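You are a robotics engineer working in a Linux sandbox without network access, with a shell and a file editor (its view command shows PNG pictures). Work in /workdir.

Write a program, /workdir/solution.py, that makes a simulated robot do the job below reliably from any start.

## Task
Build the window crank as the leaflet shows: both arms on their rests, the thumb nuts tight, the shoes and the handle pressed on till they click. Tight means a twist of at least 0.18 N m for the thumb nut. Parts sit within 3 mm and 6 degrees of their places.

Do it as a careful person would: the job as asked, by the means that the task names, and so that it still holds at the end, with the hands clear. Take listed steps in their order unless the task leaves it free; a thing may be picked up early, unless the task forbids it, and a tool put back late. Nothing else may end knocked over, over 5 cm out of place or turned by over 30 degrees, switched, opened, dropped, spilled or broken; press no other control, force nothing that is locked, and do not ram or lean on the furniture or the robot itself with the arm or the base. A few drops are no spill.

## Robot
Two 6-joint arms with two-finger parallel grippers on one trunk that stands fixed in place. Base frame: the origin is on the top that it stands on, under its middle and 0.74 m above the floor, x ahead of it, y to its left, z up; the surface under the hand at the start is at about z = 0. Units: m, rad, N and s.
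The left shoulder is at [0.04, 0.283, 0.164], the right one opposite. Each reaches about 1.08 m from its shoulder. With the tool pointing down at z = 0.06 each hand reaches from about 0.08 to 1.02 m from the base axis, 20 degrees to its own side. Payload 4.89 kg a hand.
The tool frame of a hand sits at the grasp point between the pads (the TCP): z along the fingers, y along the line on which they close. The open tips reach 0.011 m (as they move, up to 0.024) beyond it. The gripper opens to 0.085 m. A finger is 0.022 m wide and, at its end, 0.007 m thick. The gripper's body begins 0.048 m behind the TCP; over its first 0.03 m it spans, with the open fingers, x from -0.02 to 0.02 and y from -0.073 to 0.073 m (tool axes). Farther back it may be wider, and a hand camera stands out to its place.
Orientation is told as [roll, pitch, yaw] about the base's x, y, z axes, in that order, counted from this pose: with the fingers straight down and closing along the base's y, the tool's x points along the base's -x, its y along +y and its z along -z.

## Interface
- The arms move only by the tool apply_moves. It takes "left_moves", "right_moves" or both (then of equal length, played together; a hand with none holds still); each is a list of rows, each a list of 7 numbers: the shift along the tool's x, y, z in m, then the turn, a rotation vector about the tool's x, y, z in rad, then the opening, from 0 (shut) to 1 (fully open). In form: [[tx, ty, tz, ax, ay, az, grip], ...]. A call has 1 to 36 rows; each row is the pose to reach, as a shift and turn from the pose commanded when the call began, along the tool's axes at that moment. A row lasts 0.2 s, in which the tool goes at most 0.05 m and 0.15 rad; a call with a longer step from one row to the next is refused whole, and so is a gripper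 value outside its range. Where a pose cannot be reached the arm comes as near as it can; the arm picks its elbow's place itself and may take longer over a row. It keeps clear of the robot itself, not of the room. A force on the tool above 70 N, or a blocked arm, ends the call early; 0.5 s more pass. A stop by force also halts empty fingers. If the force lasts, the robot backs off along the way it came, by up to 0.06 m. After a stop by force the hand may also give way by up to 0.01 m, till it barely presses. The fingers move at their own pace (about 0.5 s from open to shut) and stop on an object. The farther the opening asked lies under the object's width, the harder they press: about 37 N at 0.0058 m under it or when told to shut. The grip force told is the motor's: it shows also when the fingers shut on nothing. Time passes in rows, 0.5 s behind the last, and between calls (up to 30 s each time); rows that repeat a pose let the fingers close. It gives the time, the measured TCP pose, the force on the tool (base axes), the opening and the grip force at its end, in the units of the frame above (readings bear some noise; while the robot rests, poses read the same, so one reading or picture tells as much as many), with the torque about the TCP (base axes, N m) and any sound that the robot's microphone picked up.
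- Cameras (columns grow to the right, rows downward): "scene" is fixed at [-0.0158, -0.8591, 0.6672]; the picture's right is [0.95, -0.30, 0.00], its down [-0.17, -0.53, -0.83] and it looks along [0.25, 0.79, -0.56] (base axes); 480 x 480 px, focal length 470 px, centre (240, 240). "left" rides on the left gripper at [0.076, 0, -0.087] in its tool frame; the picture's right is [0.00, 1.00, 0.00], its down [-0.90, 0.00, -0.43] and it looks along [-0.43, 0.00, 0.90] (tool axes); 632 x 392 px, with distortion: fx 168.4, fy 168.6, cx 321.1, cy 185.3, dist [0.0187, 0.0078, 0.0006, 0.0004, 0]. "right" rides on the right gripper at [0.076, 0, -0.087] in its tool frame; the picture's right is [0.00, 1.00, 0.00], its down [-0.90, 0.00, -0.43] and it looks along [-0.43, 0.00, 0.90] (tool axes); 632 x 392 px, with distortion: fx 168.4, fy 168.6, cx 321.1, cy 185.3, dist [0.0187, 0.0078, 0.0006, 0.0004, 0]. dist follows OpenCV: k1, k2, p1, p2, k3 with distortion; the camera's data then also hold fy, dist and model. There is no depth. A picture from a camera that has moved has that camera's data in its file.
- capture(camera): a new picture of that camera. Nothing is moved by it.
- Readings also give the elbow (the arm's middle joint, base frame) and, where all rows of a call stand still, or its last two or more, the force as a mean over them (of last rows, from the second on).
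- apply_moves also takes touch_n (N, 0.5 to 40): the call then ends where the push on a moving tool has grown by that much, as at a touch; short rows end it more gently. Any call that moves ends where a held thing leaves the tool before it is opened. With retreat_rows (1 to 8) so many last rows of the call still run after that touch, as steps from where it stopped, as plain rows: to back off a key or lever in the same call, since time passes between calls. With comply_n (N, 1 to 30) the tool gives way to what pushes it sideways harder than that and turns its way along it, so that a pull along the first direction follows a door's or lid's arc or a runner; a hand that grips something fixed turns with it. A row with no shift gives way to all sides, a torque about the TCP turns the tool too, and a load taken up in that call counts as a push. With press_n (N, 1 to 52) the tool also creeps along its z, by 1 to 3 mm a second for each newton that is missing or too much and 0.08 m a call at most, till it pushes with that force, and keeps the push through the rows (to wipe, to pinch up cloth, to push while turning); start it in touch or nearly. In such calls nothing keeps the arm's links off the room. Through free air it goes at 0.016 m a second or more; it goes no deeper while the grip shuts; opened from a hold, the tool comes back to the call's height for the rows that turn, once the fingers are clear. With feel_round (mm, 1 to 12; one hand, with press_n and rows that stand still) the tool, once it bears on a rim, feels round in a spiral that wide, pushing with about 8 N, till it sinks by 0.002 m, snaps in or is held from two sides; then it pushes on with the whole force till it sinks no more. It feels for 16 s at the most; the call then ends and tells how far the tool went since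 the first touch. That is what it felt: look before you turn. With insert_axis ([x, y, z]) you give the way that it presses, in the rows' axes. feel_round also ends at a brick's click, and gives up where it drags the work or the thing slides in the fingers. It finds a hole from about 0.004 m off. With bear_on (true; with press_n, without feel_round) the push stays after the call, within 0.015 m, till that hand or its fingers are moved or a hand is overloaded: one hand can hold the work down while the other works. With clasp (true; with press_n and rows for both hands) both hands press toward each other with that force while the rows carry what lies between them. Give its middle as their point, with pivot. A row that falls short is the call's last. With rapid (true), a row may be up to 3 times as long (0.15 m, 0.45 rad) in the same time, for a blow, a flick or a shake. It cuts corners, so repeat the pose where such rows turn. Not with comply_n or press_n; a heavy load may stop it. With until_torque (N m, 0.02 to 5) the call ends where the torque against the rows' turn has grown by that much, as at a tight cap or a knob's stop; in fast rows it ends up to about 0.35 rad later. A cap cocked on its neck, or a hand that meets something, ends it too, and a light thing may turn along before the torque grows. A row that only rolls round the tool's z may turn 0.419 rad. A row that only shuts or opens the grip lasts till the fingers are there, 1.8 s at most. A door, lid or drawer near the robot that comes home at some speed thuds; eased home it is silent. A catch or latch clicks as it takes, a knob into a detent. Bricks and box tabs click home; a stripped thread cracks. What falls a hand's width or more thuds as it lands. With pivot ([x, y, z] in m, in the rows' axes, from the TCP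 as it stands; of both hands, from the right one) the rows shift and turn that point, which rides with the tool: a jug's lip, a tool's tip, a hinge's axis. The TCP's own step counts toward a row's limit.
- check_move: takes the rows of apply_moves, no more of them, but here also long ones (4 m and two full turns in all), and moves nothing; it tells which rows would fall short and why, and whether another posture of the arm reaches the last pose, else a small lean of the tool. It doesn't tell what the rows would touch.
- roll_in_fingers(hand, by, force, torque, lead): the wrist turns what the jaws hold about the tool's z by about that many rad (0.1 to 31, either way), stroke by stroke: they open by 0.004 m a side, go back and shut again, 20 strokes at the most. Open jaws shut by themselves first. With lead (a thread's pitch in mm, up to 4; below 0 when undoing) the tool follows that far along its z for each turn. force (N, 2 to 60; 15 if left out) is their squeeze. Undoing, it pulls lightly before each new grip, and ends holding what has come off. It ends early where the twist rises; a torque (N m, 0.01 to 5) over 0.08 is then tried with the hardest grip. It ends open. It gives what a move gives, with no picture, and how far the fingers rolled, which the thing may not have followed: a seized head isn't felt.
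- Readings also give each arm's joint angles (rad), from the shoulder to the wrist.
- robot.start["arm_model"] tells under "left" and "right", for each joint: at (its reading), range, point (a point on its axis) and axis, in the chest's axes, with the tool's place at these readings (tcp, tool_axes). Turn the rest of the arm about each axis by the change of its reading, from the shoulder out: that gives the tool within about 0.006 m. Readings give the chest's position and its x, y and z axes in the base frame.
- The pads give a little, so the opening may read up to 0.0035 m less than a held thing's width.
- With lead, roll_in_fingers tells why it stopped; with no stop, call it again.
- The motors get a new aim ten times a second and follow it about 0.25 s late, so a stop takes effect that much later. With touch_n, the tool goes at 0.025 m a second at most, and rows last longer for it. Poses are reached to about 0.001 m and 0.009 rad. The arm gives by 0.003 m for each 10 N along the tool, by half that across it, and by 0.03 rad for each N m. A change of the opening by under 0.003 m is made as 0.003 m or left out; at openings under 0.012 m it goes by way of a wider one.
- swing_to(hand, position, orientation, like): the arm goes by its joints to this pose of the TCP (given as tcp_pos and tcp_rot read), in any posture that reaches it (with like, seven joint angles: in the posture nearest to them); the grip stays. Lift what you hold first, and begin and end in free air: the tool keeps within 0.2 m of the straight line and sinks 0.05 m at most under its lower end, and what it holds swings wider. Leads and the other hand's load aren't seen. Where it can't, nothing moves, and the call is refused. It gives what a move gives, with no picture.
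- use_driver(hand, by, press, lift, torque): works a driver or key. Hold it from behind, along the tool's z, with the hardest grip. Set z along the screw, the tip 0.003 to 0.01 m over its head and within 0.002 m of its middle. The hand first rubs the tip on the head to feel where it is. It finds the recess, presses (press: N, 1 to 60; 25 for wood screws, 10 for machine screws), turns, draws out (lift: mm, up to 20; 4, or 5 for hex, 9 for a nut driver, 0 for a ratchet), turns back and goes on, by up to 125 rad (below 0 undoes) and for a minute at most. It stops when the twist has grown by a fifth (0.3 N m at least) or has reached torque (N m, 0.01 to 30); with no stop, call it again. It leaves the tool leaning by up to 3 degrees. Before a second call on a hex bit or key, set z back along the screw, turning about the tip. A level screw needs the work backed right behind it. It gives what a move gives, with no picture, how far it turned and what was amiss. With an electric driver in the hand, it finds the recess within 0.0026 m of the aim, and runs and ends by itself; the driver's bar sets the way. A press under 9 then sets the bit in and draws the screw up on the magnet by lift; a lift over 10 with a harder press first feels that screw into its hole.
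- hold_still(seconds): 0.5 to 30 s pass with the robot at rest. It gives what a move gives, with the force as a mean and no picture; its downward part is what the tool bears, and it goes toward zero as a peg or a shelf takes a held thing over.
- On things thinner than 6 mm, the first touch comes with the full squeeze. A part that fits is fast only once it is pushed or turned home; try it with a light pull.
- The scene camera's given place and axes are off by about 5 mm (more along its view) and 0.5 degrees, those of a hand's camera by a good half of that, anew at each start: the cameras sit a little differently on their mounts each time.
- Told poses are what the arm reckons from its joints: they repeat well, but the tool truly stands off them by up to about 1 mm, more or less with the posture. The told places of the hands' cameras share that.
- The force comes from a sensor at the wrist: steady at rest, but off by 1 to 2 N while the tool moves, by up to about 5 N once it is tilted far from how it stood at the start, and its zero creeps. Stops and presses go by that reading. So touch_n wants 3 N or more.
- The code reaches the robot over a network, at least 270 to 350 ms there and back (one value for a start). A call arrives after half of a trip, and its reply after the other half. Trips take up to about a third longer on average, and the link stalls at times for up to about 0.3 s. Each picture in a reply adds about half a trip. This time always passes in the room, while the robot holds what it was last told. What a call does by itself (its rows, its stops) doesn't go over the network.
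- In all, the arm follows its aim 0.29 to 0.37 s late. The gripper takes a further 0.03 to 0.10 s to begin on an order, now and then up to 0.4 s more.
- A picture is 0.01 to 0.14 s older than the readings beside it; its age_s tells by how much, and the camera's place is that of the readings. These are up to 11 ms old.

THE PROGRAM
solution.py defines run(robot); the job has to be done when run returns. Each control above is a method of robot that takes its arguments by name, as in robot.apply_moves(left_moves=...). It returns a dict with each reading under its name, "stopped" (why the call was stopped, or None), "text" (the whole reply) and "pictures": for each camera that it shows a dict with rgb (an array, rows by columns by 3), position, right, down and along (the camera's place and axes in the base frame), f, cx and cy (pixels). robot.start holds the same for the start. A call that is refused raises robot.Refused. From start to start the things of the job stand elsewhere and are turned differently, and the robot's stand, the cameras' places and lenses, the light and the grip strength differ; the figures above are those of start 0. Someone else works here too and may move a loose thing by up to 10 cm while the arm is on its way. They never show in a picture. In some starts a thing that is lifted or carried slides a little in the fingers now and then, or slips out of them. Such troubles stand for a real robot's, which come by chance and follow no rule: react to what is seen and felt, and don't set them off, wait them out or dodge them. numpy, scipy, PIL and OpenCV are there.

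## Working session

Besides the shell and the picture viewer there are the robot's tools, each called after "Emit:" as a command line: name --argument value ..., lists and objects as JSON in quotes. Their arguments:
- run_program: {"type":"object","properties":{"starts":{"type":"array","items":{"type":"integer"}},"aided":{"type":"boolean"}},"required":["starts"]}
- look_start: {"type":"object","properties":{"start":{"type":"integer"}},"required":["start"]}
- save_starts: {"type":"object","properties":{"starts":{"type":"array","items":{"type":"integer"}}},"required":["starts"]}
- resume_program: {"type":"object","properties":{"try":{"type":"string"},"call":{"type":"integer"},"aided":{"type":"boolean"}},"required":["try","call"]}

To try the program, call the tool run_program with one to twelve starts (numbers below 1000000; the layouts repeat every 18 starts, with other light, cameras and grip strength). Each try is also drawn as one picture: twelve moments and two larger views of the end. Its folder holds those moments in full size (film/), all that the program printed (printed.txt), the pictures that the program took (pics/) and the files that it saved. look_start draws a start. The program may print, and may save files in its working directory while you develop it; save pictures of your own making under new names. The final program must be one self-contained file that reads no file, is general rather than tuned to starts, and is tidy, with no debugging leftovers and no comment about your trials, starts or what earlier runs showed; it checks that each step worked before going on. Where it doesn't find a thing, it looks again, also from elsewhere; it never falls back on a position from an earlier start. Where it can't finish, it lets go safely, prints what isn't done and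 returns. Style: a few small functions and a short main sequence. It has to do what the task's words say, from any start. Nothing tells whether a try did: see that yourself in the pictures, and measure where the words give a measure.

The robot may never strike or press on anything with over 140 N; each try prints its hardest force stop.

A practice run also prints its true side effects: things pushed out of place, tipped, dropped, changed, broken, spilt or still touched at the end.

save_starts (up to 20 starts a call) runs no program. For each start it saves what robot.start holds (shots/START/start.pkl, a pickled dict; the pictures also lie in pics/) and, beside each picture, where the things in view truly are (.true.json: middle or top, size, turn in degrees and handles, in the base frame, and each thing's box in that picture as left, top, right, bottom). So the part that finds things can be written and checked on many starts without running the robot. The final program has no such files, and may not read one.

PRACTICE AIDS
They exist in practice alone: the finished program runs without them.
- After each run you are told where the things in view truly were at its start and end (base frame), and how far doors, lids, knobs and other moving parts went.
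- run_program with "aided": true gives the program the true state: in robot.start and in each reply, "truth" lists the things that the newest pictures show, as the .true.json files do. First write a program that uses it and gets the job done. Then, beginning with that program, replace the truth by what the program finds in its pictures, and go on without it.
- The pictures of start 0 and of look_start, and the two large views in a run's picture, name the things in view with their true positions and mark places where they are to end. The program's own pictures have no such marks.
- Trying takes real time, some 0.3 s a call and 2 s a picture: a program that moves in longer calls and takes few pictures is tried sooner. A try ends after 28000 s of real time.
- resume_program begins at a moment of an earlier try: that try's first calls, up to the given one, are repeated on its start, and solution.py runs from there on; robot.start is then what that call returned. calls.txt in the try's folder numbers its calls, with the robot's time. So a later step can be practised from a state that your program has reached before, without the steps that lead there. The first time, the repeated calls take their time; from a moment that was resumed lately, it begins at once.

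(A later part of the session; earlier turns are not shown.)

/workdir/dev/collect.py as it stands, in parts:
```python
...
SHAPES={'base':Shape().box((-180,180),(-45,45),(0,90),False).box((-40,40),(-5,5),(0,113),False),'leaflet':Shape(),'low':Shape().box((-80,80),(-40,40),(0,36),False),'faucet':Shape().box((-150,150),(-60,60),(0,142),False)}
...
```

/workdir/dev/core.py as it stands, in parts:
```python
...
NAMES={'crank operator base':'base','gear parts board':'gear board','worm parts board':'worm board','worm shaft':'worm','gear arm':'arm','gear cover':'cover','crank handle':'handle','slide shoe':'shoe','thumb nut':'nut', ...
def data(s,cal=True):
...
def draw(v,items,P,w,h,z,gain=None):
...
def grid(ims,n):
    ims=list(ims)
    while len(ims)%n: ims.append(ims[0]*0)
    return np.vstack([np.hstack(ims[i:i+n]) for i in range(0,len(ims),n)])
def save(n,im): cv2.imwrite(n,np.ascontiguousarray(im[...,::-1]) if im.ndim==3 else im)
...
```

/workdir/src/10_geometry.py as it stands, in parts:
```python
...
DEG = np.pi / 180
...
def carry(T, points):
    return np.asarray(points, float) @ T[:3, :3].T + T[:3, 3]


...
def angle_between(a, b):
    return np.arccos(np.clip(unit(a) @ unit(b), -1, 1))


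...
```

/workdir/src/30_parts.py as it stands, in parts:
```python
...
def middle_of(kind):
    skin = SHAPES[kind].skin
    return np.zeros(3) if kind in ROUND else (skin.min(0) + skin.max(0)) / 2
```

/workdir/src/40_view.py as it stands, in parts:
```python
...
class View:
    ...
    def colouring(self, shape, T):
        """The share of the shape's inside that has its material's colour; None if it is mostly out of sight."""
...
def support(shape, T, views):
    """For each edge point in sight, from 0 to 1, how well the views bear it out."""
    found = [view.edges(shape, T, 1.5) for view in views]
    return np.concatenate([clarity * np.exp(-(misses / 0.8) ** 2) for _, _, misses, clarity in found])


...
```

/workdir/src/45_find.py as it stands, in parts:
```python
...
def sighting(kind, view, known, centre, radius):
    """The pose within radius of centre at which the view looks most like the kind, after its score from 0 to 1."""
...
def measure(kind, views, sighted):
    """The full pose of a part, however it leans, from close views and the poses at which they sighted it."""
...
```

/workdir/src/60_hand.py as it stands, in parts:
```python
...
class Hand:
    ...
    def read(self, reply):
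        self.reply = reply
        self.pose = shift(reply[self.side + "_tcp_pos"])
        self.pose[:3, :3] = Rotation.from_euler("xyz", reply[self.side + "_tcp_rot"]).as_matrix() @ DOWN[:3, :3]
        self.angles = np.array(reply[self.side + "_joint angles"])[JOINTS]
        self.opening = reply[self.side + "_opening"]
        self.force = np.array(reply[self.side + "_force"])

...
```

View /tmp/a.png

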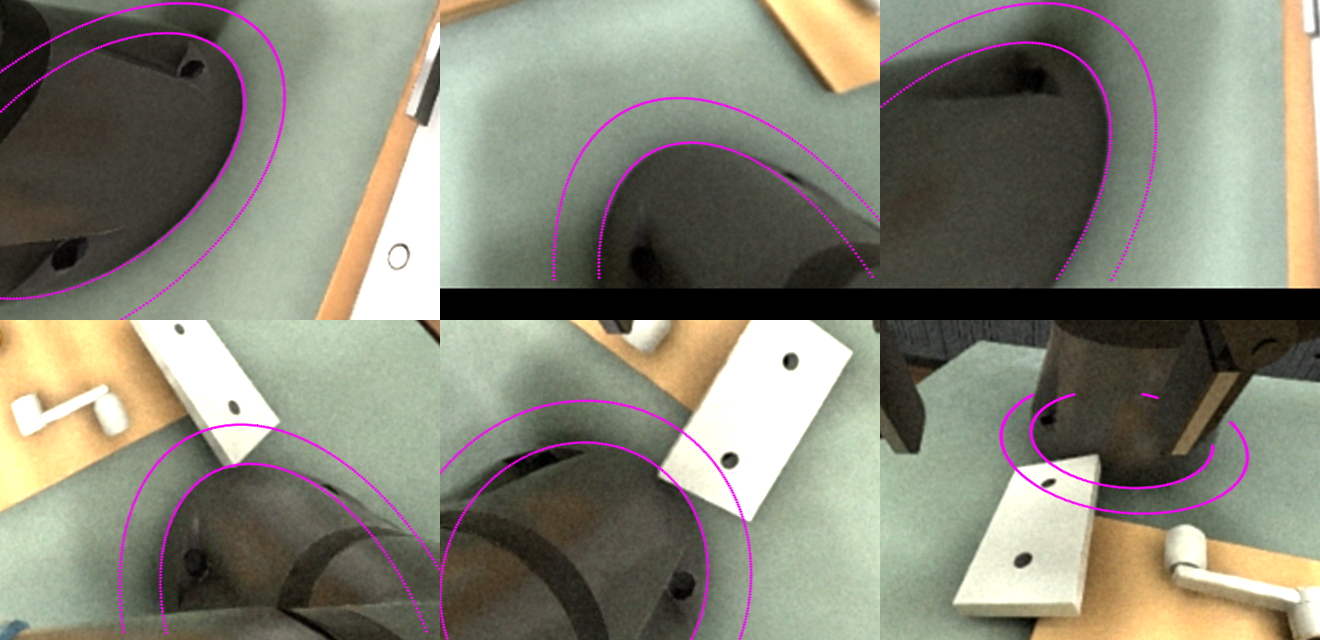

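```bash
cd /workdir && cat > dev/tmeasure.py <<'E'
exec(open('/workdir/dev/core.py').read())
ims=[]
for s in map(int,sys.argv[1:]):
    d=data(s);o=[];t0=time.time()
    for t in d['truth']:
        kind=NAMES.get(t['name']);vs=d['views']((t['name'],tuple(t['centre'])))
        if not vs: continue
        c=np.array(t['centre']);S=[sighting(kind,v,[],c,.03) for v in vs]
        if min(x[0] for x in S)<.3: o.append(f'{kind[:3]} MISS {S[0][0]:.2f} {S[1][0]:.2f}|');continue
        T=measure(kind,vs,[x[1] for x in S]);sh=SHAPES[kind]
        m=carry(T,middle_of(kind) if kind!='nut' else [0,0,-.003]);tilt=angle_between(T[:3,2],Z)/DEG
        tt=t['tilt'] if kind not in('worm','handle') else 0
        e=min(abs(tilt-tt),abs(180-tilt-tt)) if kind in('bushing','handle') else abs(tilt-tt)
        if kind=='worm': e=abs(90-angle_between(T[:3,1],Z)/DEG)
        sup=support(sh,T,vs).mean();col=min(v.colouring(sh,T) or 0 for v in vs)
        bad=e>5 or np.linalg.norm(m-c)>.0035 or sup<.3 or col<.5
        o.append(f"{'*' if bad else ''}{kind[0]}{tt} {e:.0f},{np.linalg.norm(m-c)*1e3:.1f},{sup:.2f},{col:.1f}|".replace('0.','.'))
        if bad:
            for v in vs:
                w=50 if kind in ROUND else 170;im=draw(v,[(sh,T)],c,w,w,170/w);cv2.putText(im,f'{s} {kind} {tt} {tilt:.0f}',(2,12),0,.4,(255,255,0));ims.append(im)
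    print(s,*o,round(time.time()-t0))
if ims: save('/tmp/a%s.png'%sys.argv[1],grid(ims,8))
E
./py dev/tmeasure.py 18 19 20 21 22 23 24 25 26 > /tmp/o1 2>&1 & ./py dev/tmeasure.py 27 28 29 30 31 32 33 34 35 > /tmp/o2 2>&1; wait; cat /tmp/o1 /tmp/o2;  ./py -c "
import cv2,numpy as np
cv2.imwrite('/tmp/a.png',np.vstack([cv2.imread('/tmp/a18.png'),cv2.imread('/tmp/a27.png')]))"
```

```text
18 bus MISS 0.09 0.02| a0 2,1.3,.85,.6| b36 3,.6,.64,.5| a0 2,1.7,.85,.7| w0 1,1.3,.45,.9| c17 0,1.1,.91,.8| n0 4,1.3,.58,.9| *n0 12,1.6,.58,1.0| h0 1,.8,.55,1.0| *s0 6,1.0,.64,.6| s0 2,.8,.62,1.0| 11
19 b0 2,1.1,.68,.6| a0 3,2.8,.89,.6| b38 2,1.4,.60,.6| a0 2,2.7,.90,.7| w0 2,2.0,.42,.8| c0 0,1.1,.90,.8| s0 1,.7,.72,.8| n0 1,1.0,.68,1.0| s0 1,.9,.69,1.0| n11 0,.6,.65,.6| h0 2,2.1,.59,1.0| 12
20 *b0 2,.7,.71,.4| *a0 6,1.6,.79,.5| *a0 5,1.5,.83,.5| w0 4,2.4,.31,.8| c19 1,1.4,.84,.7| s0 2,.7,.73,1.0| n0 3,1.1,.65,1.0| s0 2,.4,.61,.8| n0 2,.6,.61,1.0| h0 0,1.1,.56,1.0| *b0 2,.6,.75,.5| 11
21 *b0 19,2.6,.70,.5| a0 2,2.0,.87,.7| *b0 1,1.2,.74,.4| a0 0,1.5,.89,.7| w0 0,1.5,.36,.9| c0 0,1.2,.85,.8| s0 4,.8,.67,1.0| *n0 5,.7,.62,1.0| *s86 8,.9,.61,.7| *n0 13,2.2,.57,.9| h0 2,1.6,.58,1.0| 12
22 b0 2,.7,.73,.5| a0 1,1.0,.86,.6| *b0 6,1.1,.71,.5| a0 2,1.0,.91,.7| *w0 9,3.9,.34,.8| c0 0,1.0,.91,.8| s0 2,.5,.65,.8| n0 2,1.3,.53,1.0| n10 2,.2,.64,1.0| h0 1,.6,.59,1.0| s0 1,1.2,.77,1.0| 13
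23 *b39 5,6.1,.64,.4| a0 4,2.1,.84,.6| b0 2,.9,.73,.6| a0 3,2.0,.83,.7| *w0 9,4.6,.36,.9| c0 1,1.6,.92,.9| n57 1,.8,.52,1.0| *s0 1,8.6,.81,.5| n0 3,.5,.57,1.0| h0 0,1.3,.55,1.0| s0 2,.3,.65,.8| 13
24 b0 1,.7,.58,.7| *s86 29,6.0,.54,.5| *s0 8,18.3,.88,1.0| b0 2,1.3,.65,.6| 4
25 *b0 1,.7,.74,.5| a0 0,2.0,.91,.6| b0 2,.7,.77,.6| a0 1,1.9,.90,.6| w0 2,1.7,.41,.8| c0 0,1.4,.90,.8| s0 1,.6,.74,1.0| n0 3,1.4,.67,1.0| s180 1,.4,.68,.8| n90 0,1.2,.60,1.0| h0 1,1.0,.56,1.0| 12
26 a0 4,2.0,.85,.6| b0 4,.5,.76,.6| a0 3,2.0,.86,.7| *w0 13,5.6,.36,.8| c0 1,2.1,.86,.8| n0 3,1.7,.57,.9| s86 0,.6,.49,1.0| n0 4,1.7,.70,1.0| *b90 5,4.0,.57,.7| s0 4,1.4,.55,.8| h0 2,1.6,.66,1.0| 13
27 *b0 1,.4,.80,.4| a0 2,1.8,.85,.6| *b0 3,.3,.76,.5| a0 4,1.9,.91,.7| w0 2,3.3,.36,.8| c0 0,1.2,.89,.8| s0 1,.6,.67,1.0| n0 2,1.0,.68,.8| *s0 6,1.2,.73,.7| n52 1,.5,.67,.9| h0 1,1.1,.55,1.0| 12
28 b40 2,1.1,.61,.7| a0 1,1.0,.80,.7| *b90 4,3.5,.41,.9| a0 2,1.5,.82,.6| w0 5,2.1,.34,.8| c0 0,.8,.91,.8| s0 0,.9,.46,1.0| *n0 6,1.0,.57,1.0| s0 3,.9,.65,1.0| *n0 8,1.5,.60,1.0| h0 4,1.0,.50,1.0| 12
29 bus MISS 0.00 0.00| *a0 5,2.1,.88,.6| *b0 1,.7,.75,.5| a0 5,1.9,.88,.6| w0 1,1.8,.35,.8| c0 0,1.1,.92,.7| s0 0,1.0,.71,1.0| n0 1,.8,.71,1.0| s0 1,.7,.62,1.0| n51 1,.7,.63,1.0| *h0 12,15.0,.80,1.0| 11
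30 *b0 3,1.5,.75,.5| a0 1,.4,.88,.5| a0 1,.6,.89,.5| *w0 9,4.6,.34,.8| c0 0,1.5,.92,.7| s0 3,1.6,.71,.7| *n90 53,3.6,.41,.9| s0 2,.2,.75,1.0| n0 5,1.1,.67,.9| h0 0,1.2,.63,1.0| b0 5,1.5,.72,.6| 12
31 b0 3,.6,.71,.6| a0 0,1.7,.89,.5| b0 2,1.1,.76,.6| a0 1,1.5,.88,.5| w0 4,2.5,.33,.9| c4 0,.8,.87,.8| *s0 22,3.2,.77,1.0| *n0 6,1.7,.54,.9| s86 2,1.1,.54,1.0| n0 4,1.1,.58,1.0| h0 3,.7,.50,1.0| 12
32 *b0 1,.5,.73,.5| a0 4,1.6,.84,.6| *b31 2,1.0,.71,.5| a0 4,1.7,.85,.6| w0 2,2.0,.34,.8| c8 0,1.3,.88,.8| s0 4,.4,.52,.7| n0 4,.8,.65,.9| s86 1,1.0,.48,.8| h0 1,.7,.56,1.0| n50 1,.8,.58,.9| 13
33 *b0 1,.3,.71,.5| a0 4,1.5,.86,.6| *b0 2,.5,.62,.3| a0 2,1.5,.88,.6| *w0 10,4.4,.38,.8| c0 0,1.1,.94,.8| s0 1,.5,.68,1.0| *n0 8,1.9,.66,1.0| *s38 18,4.4,.48,.7| n0 1,1.5,.60,1.0| h0 1,1.0,.57,.7| 12
34 b0 2,1.0,.70,.6| a0 1,2.0,.90,.6| b38 3,.5,.77,.7| a0 0,1.7,.88,.7| w0 2,1.3,.38,.8| c19 1,.3,.80,.9| s0 1,.8,.72,1.0| n0 2,.7,.63,1.0| s0 2,.7,.55,1.0| n0 3,.6,.64,1.0| h0 0,1.1,.56,1.0| 13
35 b0 2,.6,.75,.5| a0 3,1.5,.92,.7| *b0 7,1.3,.77,.6| a0 3,1.4,.91,.7| w0 3,3.2,.37,.9| c8 0,1.5,.87,.7| s0 0,1.2,.73,1.0| n0 0,1.1,.76,1.0| *s0 4,.2,.55,.3| n0 1,.7,.71,1.0| h0 0,1.0,.56,.8| 13
```

View /tmp/a.png

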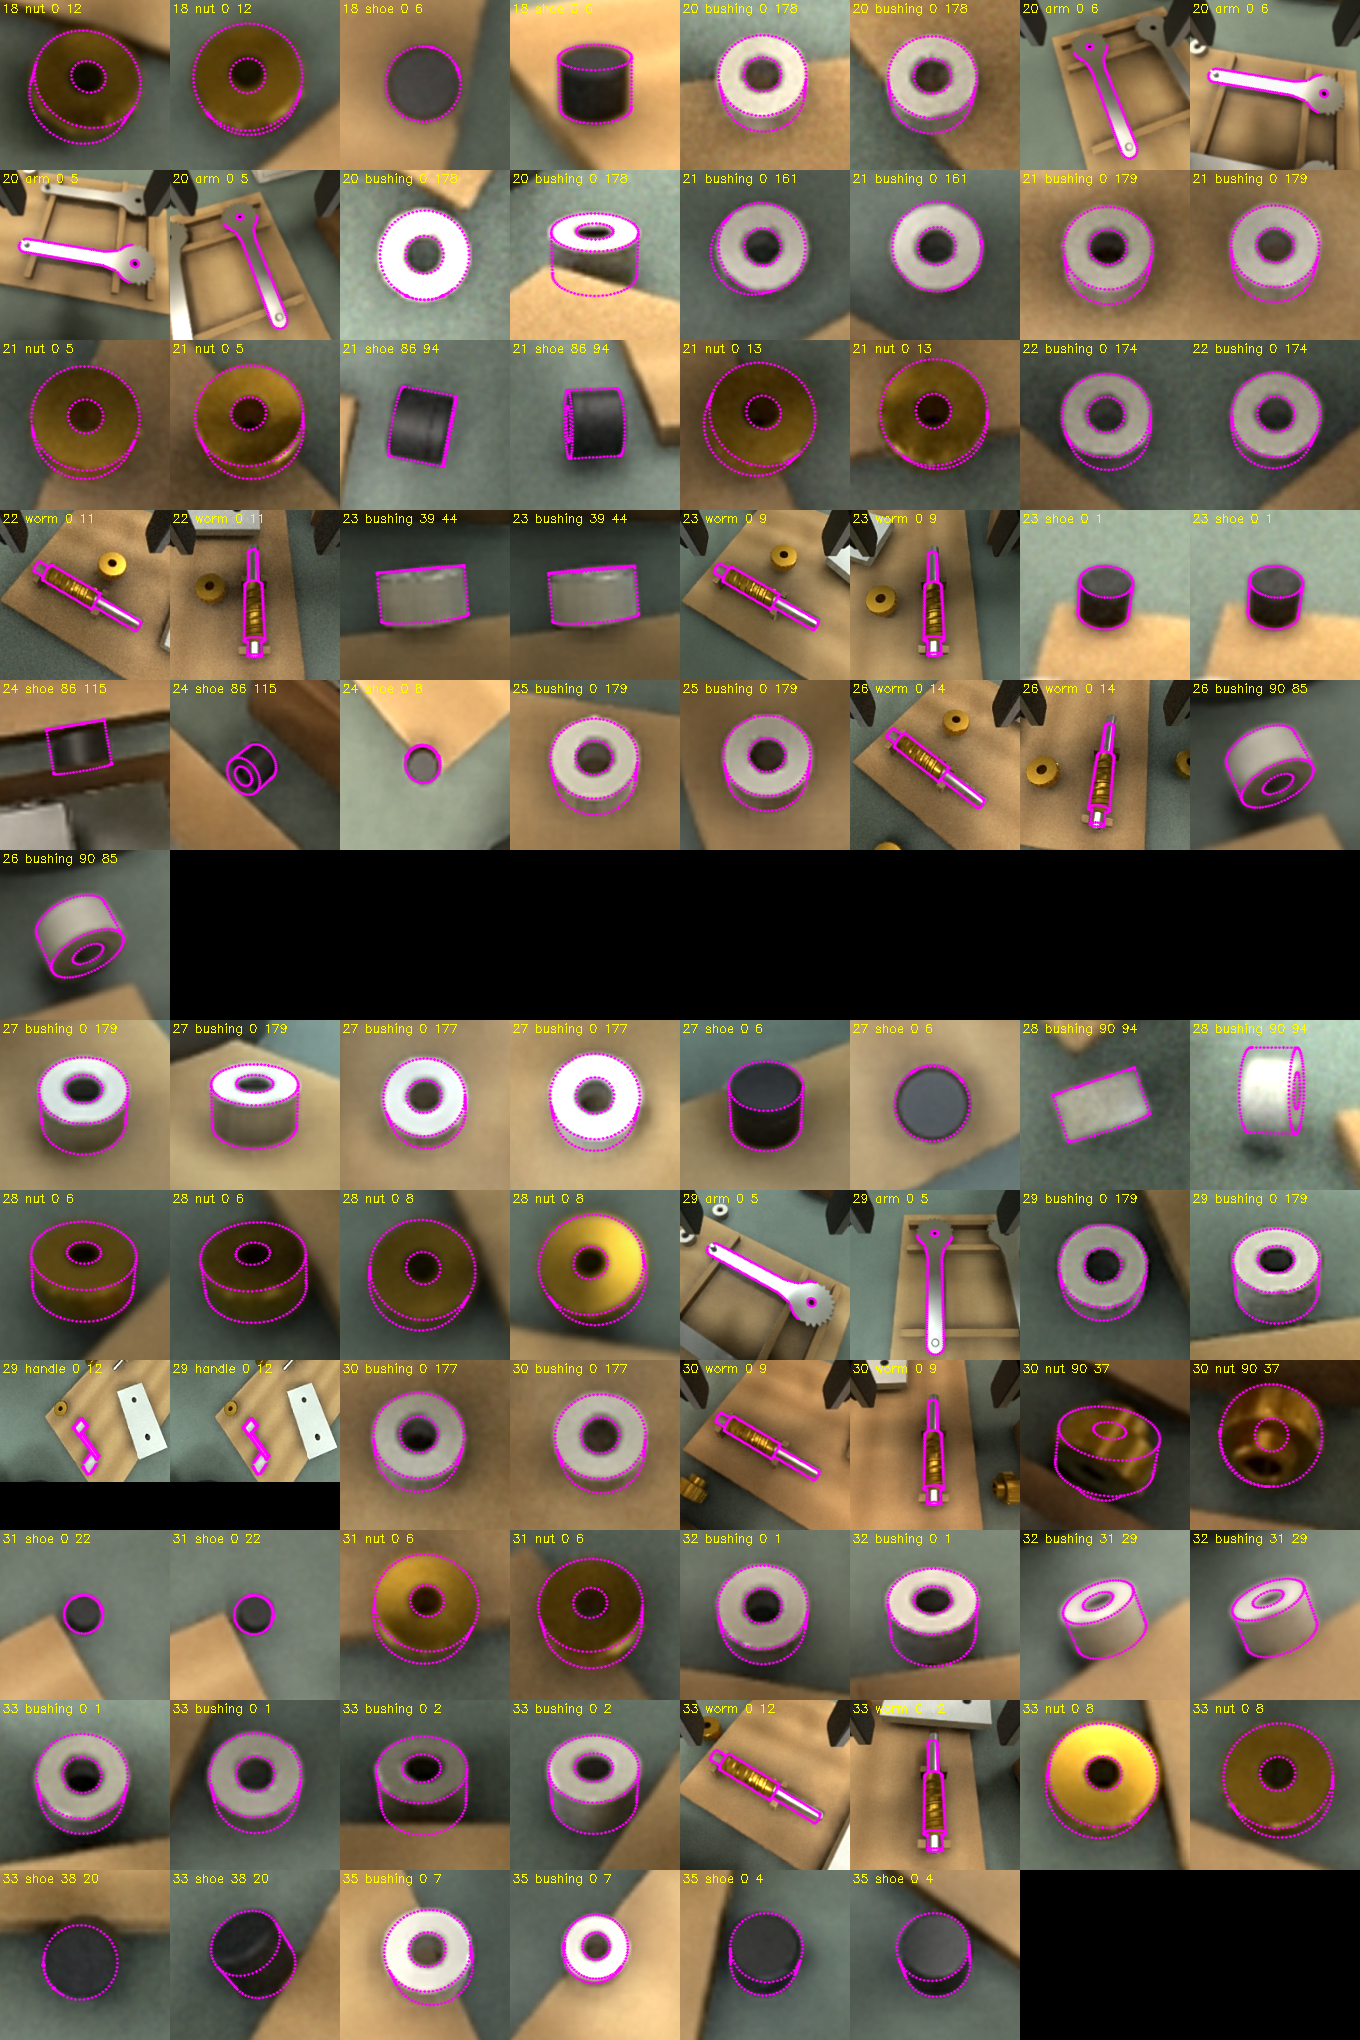

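```bash
cd /workdir; ls; wc -l src/*.py dev/*.py
```

```text
dev
pics
py
runs
shots
solution.py
src
start0
tab.py
   79 src/10_geometry.py
  114 src/20_shape.py
   99 src/30_parts.py
  180 src/40_view.py
   88 src/45_find.py
   88 src/50_arm.py
   94 src/60_hand.py
  161 src/70_cell.py
   46 dev/ba.py
   25 dev/calall.py
   35 dev/col.py
   50 dev/collect.py
   34 dev/core.py
   90 dev/core0.py
   26 dev/ex.py
   24 dev/fake.py
   35 dev/mbase.py
   66 dev/mparts.py
   49 dev/probe.py
   23 dev/probe_h.py
   11 dev/sheet.py
   22 dev/tmeasure.py
   17 dev/top.py
   37 dev/v.py
 1493 total
```

```bash
cd /workdir; cat src/10_geometry.py src/20_shape.py src/30_parts.py
```

```text
import collections
import functools
import itertools

import cv2
import numpy as np
from scipy.spatial.transform import Rotation

MM = 0.001
DEG = np.pi / 180
X, Y, Z = np.eye(3)


# ---------------------------------------------------------------- frames (4 x 4 matrices)

def unit(v):
    return np.asarray(v, float) / np.linalg.norm(v)


def shift(x, y=None, z=None):
    T = np.eye(4)
    T[:3, 3] = x if y is None else (x, y, z)
    return T


def turn(vector):
    T = np.eye(4)
    T[:3, :3] = cv2.Rodrigues(np.asarray(vector, float))[0]
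    return T


def frame(origin, z, x):
    """The frame with this z axis whose x axis comes nearest to the given one."""
    z = unit(z)
    y = unit(np.cross(z, x))
    T = shift(origin)
    T[:3, :3] = np.array([np.cross(y, z), y, z]).T
    return T


def inv(T):
    return np.linalg.inv(T)


def carry(T, points):
    return np.asarray(points, float) @ T[:3, :3].T + T[:3, 3]


def rotvec(T):
    return Rotation.from_matrix(T[:3, :3]).as_rotvec()


def heading(angle):
    return np.array([np.cos(angle), np.sin(angle), 0.0])


def angle_between(a, b):
    return np.arccos(np.clip(unit(a) @ unit(b), -1, 1))


def square_to(v):
    return unit(np.cross(v, np.eye(3)[np.argmin(np.abs(v))]))


def distance(A, B):
    return np.linalg.norm(A[:3, 3] - B[:3, 3])


def nudged(T, step):
    """T shifted by step[:3] and turned about its origin by step[3:], both in the outer frame."""
    out = turn(step[3:]) @ T
    out[:3, 3] = T[:3, 3] + step[:3]
    return out


def difference(T, start):
    return np.r_[T[:3, 3] - start[:3, 3], rotvec(T @ inv(start))]


# ---------------------------------------------------------------- shapes

Solid = collections.namedtuple("Solid", "place half round material")


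class Shape:
    """A thing as boxes and rods, with points along the edges that a picture shows. Given in mm."""

    def __init__(self, material=None, spacing=1.5):
        self.material, self.spacing = material, spacing
        self.solids, self.rods = [], []
        self.points, self.tangents = np.zeros((2, 0, 3))

    def made_of(self, material):
        self.material = material
        return self

    def _along(self, length):
        n = max(2, round(length / self.spacing))
        return (np.arange(n)[:, None] + 0.5) / n

    def _add(self, points, tangents):
        self.points = np.r_[self.points, points * MM]
        self.tangents = np.r_[self.tangents, np.broadcast_to(tangents, points.shape)]
        return self

    def line(self, *corners):
        corners = np.array(corners, float)
        for a, b in zip(corners, corners[1:]):
            self._add(a + self._along(np.linalg.norm(b - a)) * (b - a), unit(b - a))
        return self

    def outline(self, x, y, z):
        return self.line((x, y, z), (x, -y, z), (-x, -y, z), (-x, y, z), (x, y, z))

    def ring(self, centre, axis, radius, start=0, sweep=360):
        u = square_to(axis) if sweep == 360 else X
        v = np.cross(axis, u)
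        a = (start + sweep * self._along(sweep * DEG * radius)) * DEG
        return self._add(centre + radius * (np.cos(a) * u + np.sin(a) * v), np.cos(a) * v - np.sin(a) * u)

    def box(self, xs, ys, zs, edges=False, place=np.eye(4)):
        low, high = np.sort(np.array([xs, ys, zs], float)).T
        self.solids.append(Solid(place @ shift((low + high) / 2 * MM), (high - low) / 2 * MM, False, self.material))
        for a, b in itertools.combinations(itertools.product(xs, ys, zs), 2):
            if edges and np.count_nonzero(np.subtract(a, b)) == 1:
                self.line(a, b)
        return self

    def rod(self, a, b, radius, rims=(True, True), sides=True):
        a, b = np.array(a, float), np.array(b, float)
        axis, length = unit(b - a), np.linalg.norm(b - a)
        self.solids.append(Solid(frame((a + b) / 2 * MM, axis, square_to(axis)),
                                 np.array([radius, radius, length / 2]) * MM, True, self.material))
        if sides:
            self.rods.append(((a + self._along(length) * (b - a)) * MM, axis, radius * MM))
        for end in itertools.compress((a, b), rims):
            self.ring(end, axis, radius)
        return self

    def stacked(self):
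        places, halves, rounds, _ = map(np.array, zip(*self.solids))
        return inv(places), halves[:, None], rounds[:, None]

    def skin(self):
        """Points on the corners and rims of all solids."""
        corners = np.array(list(itertools.product((-1, 0, 1), (-1, 0, 1), (-1, 1))))
        rims = corners / np.maximum(np.linalg.norm(corners[:, :2], axis=1, keepdims=True) * [1, 1, 0], 1)
        return np.concatenate([carry(s.place, (rims if s.round else corners) * s.half) for s in self.solids])

    def size(self):
        return np.linalg.norm(self.skin, axis=1).max()

    def local(self, T, points):
        """The points in the frame of each solid."""
        back = self.stacked[0] @ inv(T)
        return points @ back[:, :3, :3].transpose(0, 2, 1) + back[:, None, :3, 3]

    def edges(self, T, eye):
        """Points and tangents of all edges at pose T, with the rods' outlines as seen from eye."""
        eye = carry(inv(T), eye)
        points, tangents = [self.points], [self.tangents]
        for spine, axis, radius in self.rods:
            out = eye - spine[0] - (eye - spine[0]) @ axis * axis
            c = min(radius / np.linalg.norm(out), 1.0)
            sideways = np.sqrt(1 - c * c) * np.cross(axis, unit(out))
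            points += [spine + radius * (c * unit(out) + side * sideways) for side in (-1, 1)]
            tangents += [np.broadcast_to(axis, spine.shape)] * 2
        return carry(T, np.concatenate(points)), np.concatenate(tangents) @ T[:3, :3].T

    def hides(self, T, points, eye, margin=-0.15 * MM):
        """For each solid at pose T, which of the points it hides from eye."""
        _, halves, rounds = self.stacked
        halves = halves + margin
        start = self.local(T, points)
        way = self.local(T, eye[None]) - start + 1e-12
        a, b = (-halves - start) / way, (halves - start) / way
        enter, leave = np.maximum(np.minimum(a, b).max(2), 0), np.minimum(np.maximum(a, b).min(2), 1)
        start, way = start[..., :2], way[..., :2]
        nearest = np.clip(-(start * way).sum(2) / (way * way).sum(2), enter, leave)
        off_axis = np.linalg.norm(start + nearest[..., None] * way, axis=2)
        return (enter < leave) & (~rounds | (off_axis < halves[..., 0]))

    def clearance(self, T, points):
        """The distance of each point from the shape at pose T."""
        _, halves, rounds = self.stacked
        x, y, z = np.abs(self.local(T, points)).transpose(2, 0, 1)
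        offsets = np.stack([np.where(rounds, np.hypot(x, y), x), np.where(rounds, 0, y), z], -1)
        return np.linalg.norm(np.maximum(offsets - halves, 0), axis=2).min(0)


# ---------------------------------------------------------------- the things of the job

def base_shape():
    """x runs along the base, and the crank side is at -y."""
    s = Shape("wood", 3).box((-180, 180), (-45, 45), (0, 62))
    s.made_of("grey").box((-172.4, 172.4), (-30.6, 30.6), (62, 65)).outline(172.4, 30.6, 65)
    for k, j in itertools.product((-1, 1), repeat=2):
        s.box((k * 5.75, k * 49.9), (j * 25.9, j * 30.1), (65, 90.1), edges=True).ring((k * 100, j * 20, 67.7), Z, 3)
    for k in (-1, 1):
        s.box((-5.75, 5.75), (k * 25.9, k * 30.1), (65, 75), edges=True)
        s.rod((k * 31.5, 0, 65), (k * 31.5, 0, 111.7), 3.85, (True, False)).ring((k * 31.5, 0, 112.7), Z, 2.9)
        s.box((k * 146.5, k * 167.4), (-10.3, 11), (65, 77.3), edges=True)
        s.box((k * 146.5, k * 167.4), (-12.6, -10.3), (65, 83.2), edges=True)
    return s


def arm_shape():
    s = Shape("grey", 2).rod((0, 0, 0), (0, 0, 4), 22, (False, False), False).ring((0, 0, 4), Z, 4.1)
    s.ring((0, 0, 4), Z, 22.2, 35, 45).ring((0, 0, 4), Z, 22.2, -80, 45).ring((126.9, 0, 4), Z, 8.2, -90, 180)
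    for k in (-1, 1):
        s.line((20, k * 11.8, 4), (35.3, k * 8.2, 4), (126.9, k * 8.2, 4))
    s.box((20, 133), (-8, 8), (0, 4))
    return s.rod((126.5, 0, 4), (126.5, 0, 14), 3.5, (False, False), False)


def worm_shape():
    s = Shape("brass").rod((0, -24.7, 0), (0, 24.7, 0), 7.8).made_of("grey")
    return s.rod((0, 24.7, 0), (0, 35.6, 0), 5, (False, True)).rod((0, -24.7, 0), (0, -66, 0), 4.6, (False, True))


def handle_shape():
    """The socket's mouth is at the origin and faces +y; the arm runs along x."""
    s = Shape("grey").rod((0, 0, 0), (0, -22, 0), 9.35).ring((0, 0, 0), Y, 5.5)
    s.box((9.35, 57.5), (-21.3, -15.2), (-4.6, 4.6), edges=True)
    return s.rod((53, -25, 0), (53, -43, 0), 9.45, (False, False)).rod((53, -43, 0), (53, -46.2, 0), 6.8, (False, True), False)


def cover_shape():
    s = Shape("grey", 2).box((-56, 56), (-29, 29), (10, 18)).outline(56.2, 29.15, 18)
    for k in (-1, 1):
        s.rod((k * 31.5, 0, 0), (k * 31.5, 0, 10), 9, (False, False), False).ring((k * 31.5, 0, 18), Z, 4.5)
    return s


def board_shape(*blocks):
    s = Shape("wood", 4).box((-90, 90), (-145, 145), (0, 9)).outline(90, 145, 9)
    for xs, y, top in blocks:
        s.box(xs, (y - 4, y + 4), (9, top))
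    return s


def leaflet_shape():
    """Its foot lies along x, and it leans back towards +y."""
    s = Shape("grey", 6).box((-210, 210), (0, 172), (0, 297), place=turn(-27 * DEG * X))
    return s.line((-210, 67, 132), (-210, 0, 0), (210, 0, 0), (210, 67, 132))


def bored(shape, radius, *heights):
    for z in heights:
        shape.ring((0, 0, z), Z, radius)
    return shape


SHAPES = {
    "base": base_shape(),
    "label": Shape("grey").box((45, 157), (-45.2, -45), (24, 43)),
    "leaflet": leaflet_shape(),
    "gear board": board_shape(*[((-79, 79), y, 21) for y in (-15, 83, 121)]),
    "worm board": board_shape(*[((-62, -38), y, 26) for y in (61, 119)]),
    "worm": worm_shape(),
    "arm": arm_shape(),
    "cover": cover_shape(),
    "handle": handle_shape(),
    "bushing": bored(Shape("white", 1).rod((0, 0, -6), (0, 0, 6), 10.75), 4.55, -6, 6),
    "shoe": bored(Shape("black", 1).rod((0, 0, -7), (0, 0, 6.5), 8.9), 4.6, -7),
    "nut": bored(Shape("brass", 1).rod((0, 0, -5.2), (0, 0, 5.2), 12.8).rod((0, 0, -11.4), (0, 0, -5.2), 6.6, (True, False)),
                 4.15, -11.4, 5.5),
}
STOCK = {"cover": 1, "arm": 2, "worm": 1, "handle": 1, "nut": 2, "bushing": 2, "shoe": 2}
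ROUND = ("bushing", "shoe", "nut")


class Thing:
    def __init__(self, kind, pose):
        self.kind, self.pose = kind, pose
        self.shape = SHAPES[kind]
        self.loose = kind in STOCK

    @property
    def middle(self):
        return carry(self.pose, middle_of(self.kind))


@functools.cache
def middle_of(kind):
    skin = SHAPES[kind].skin
    return np.zeros(3) if kind in ROUND else (skin.min(0) + skin.max(0)) / 2
```

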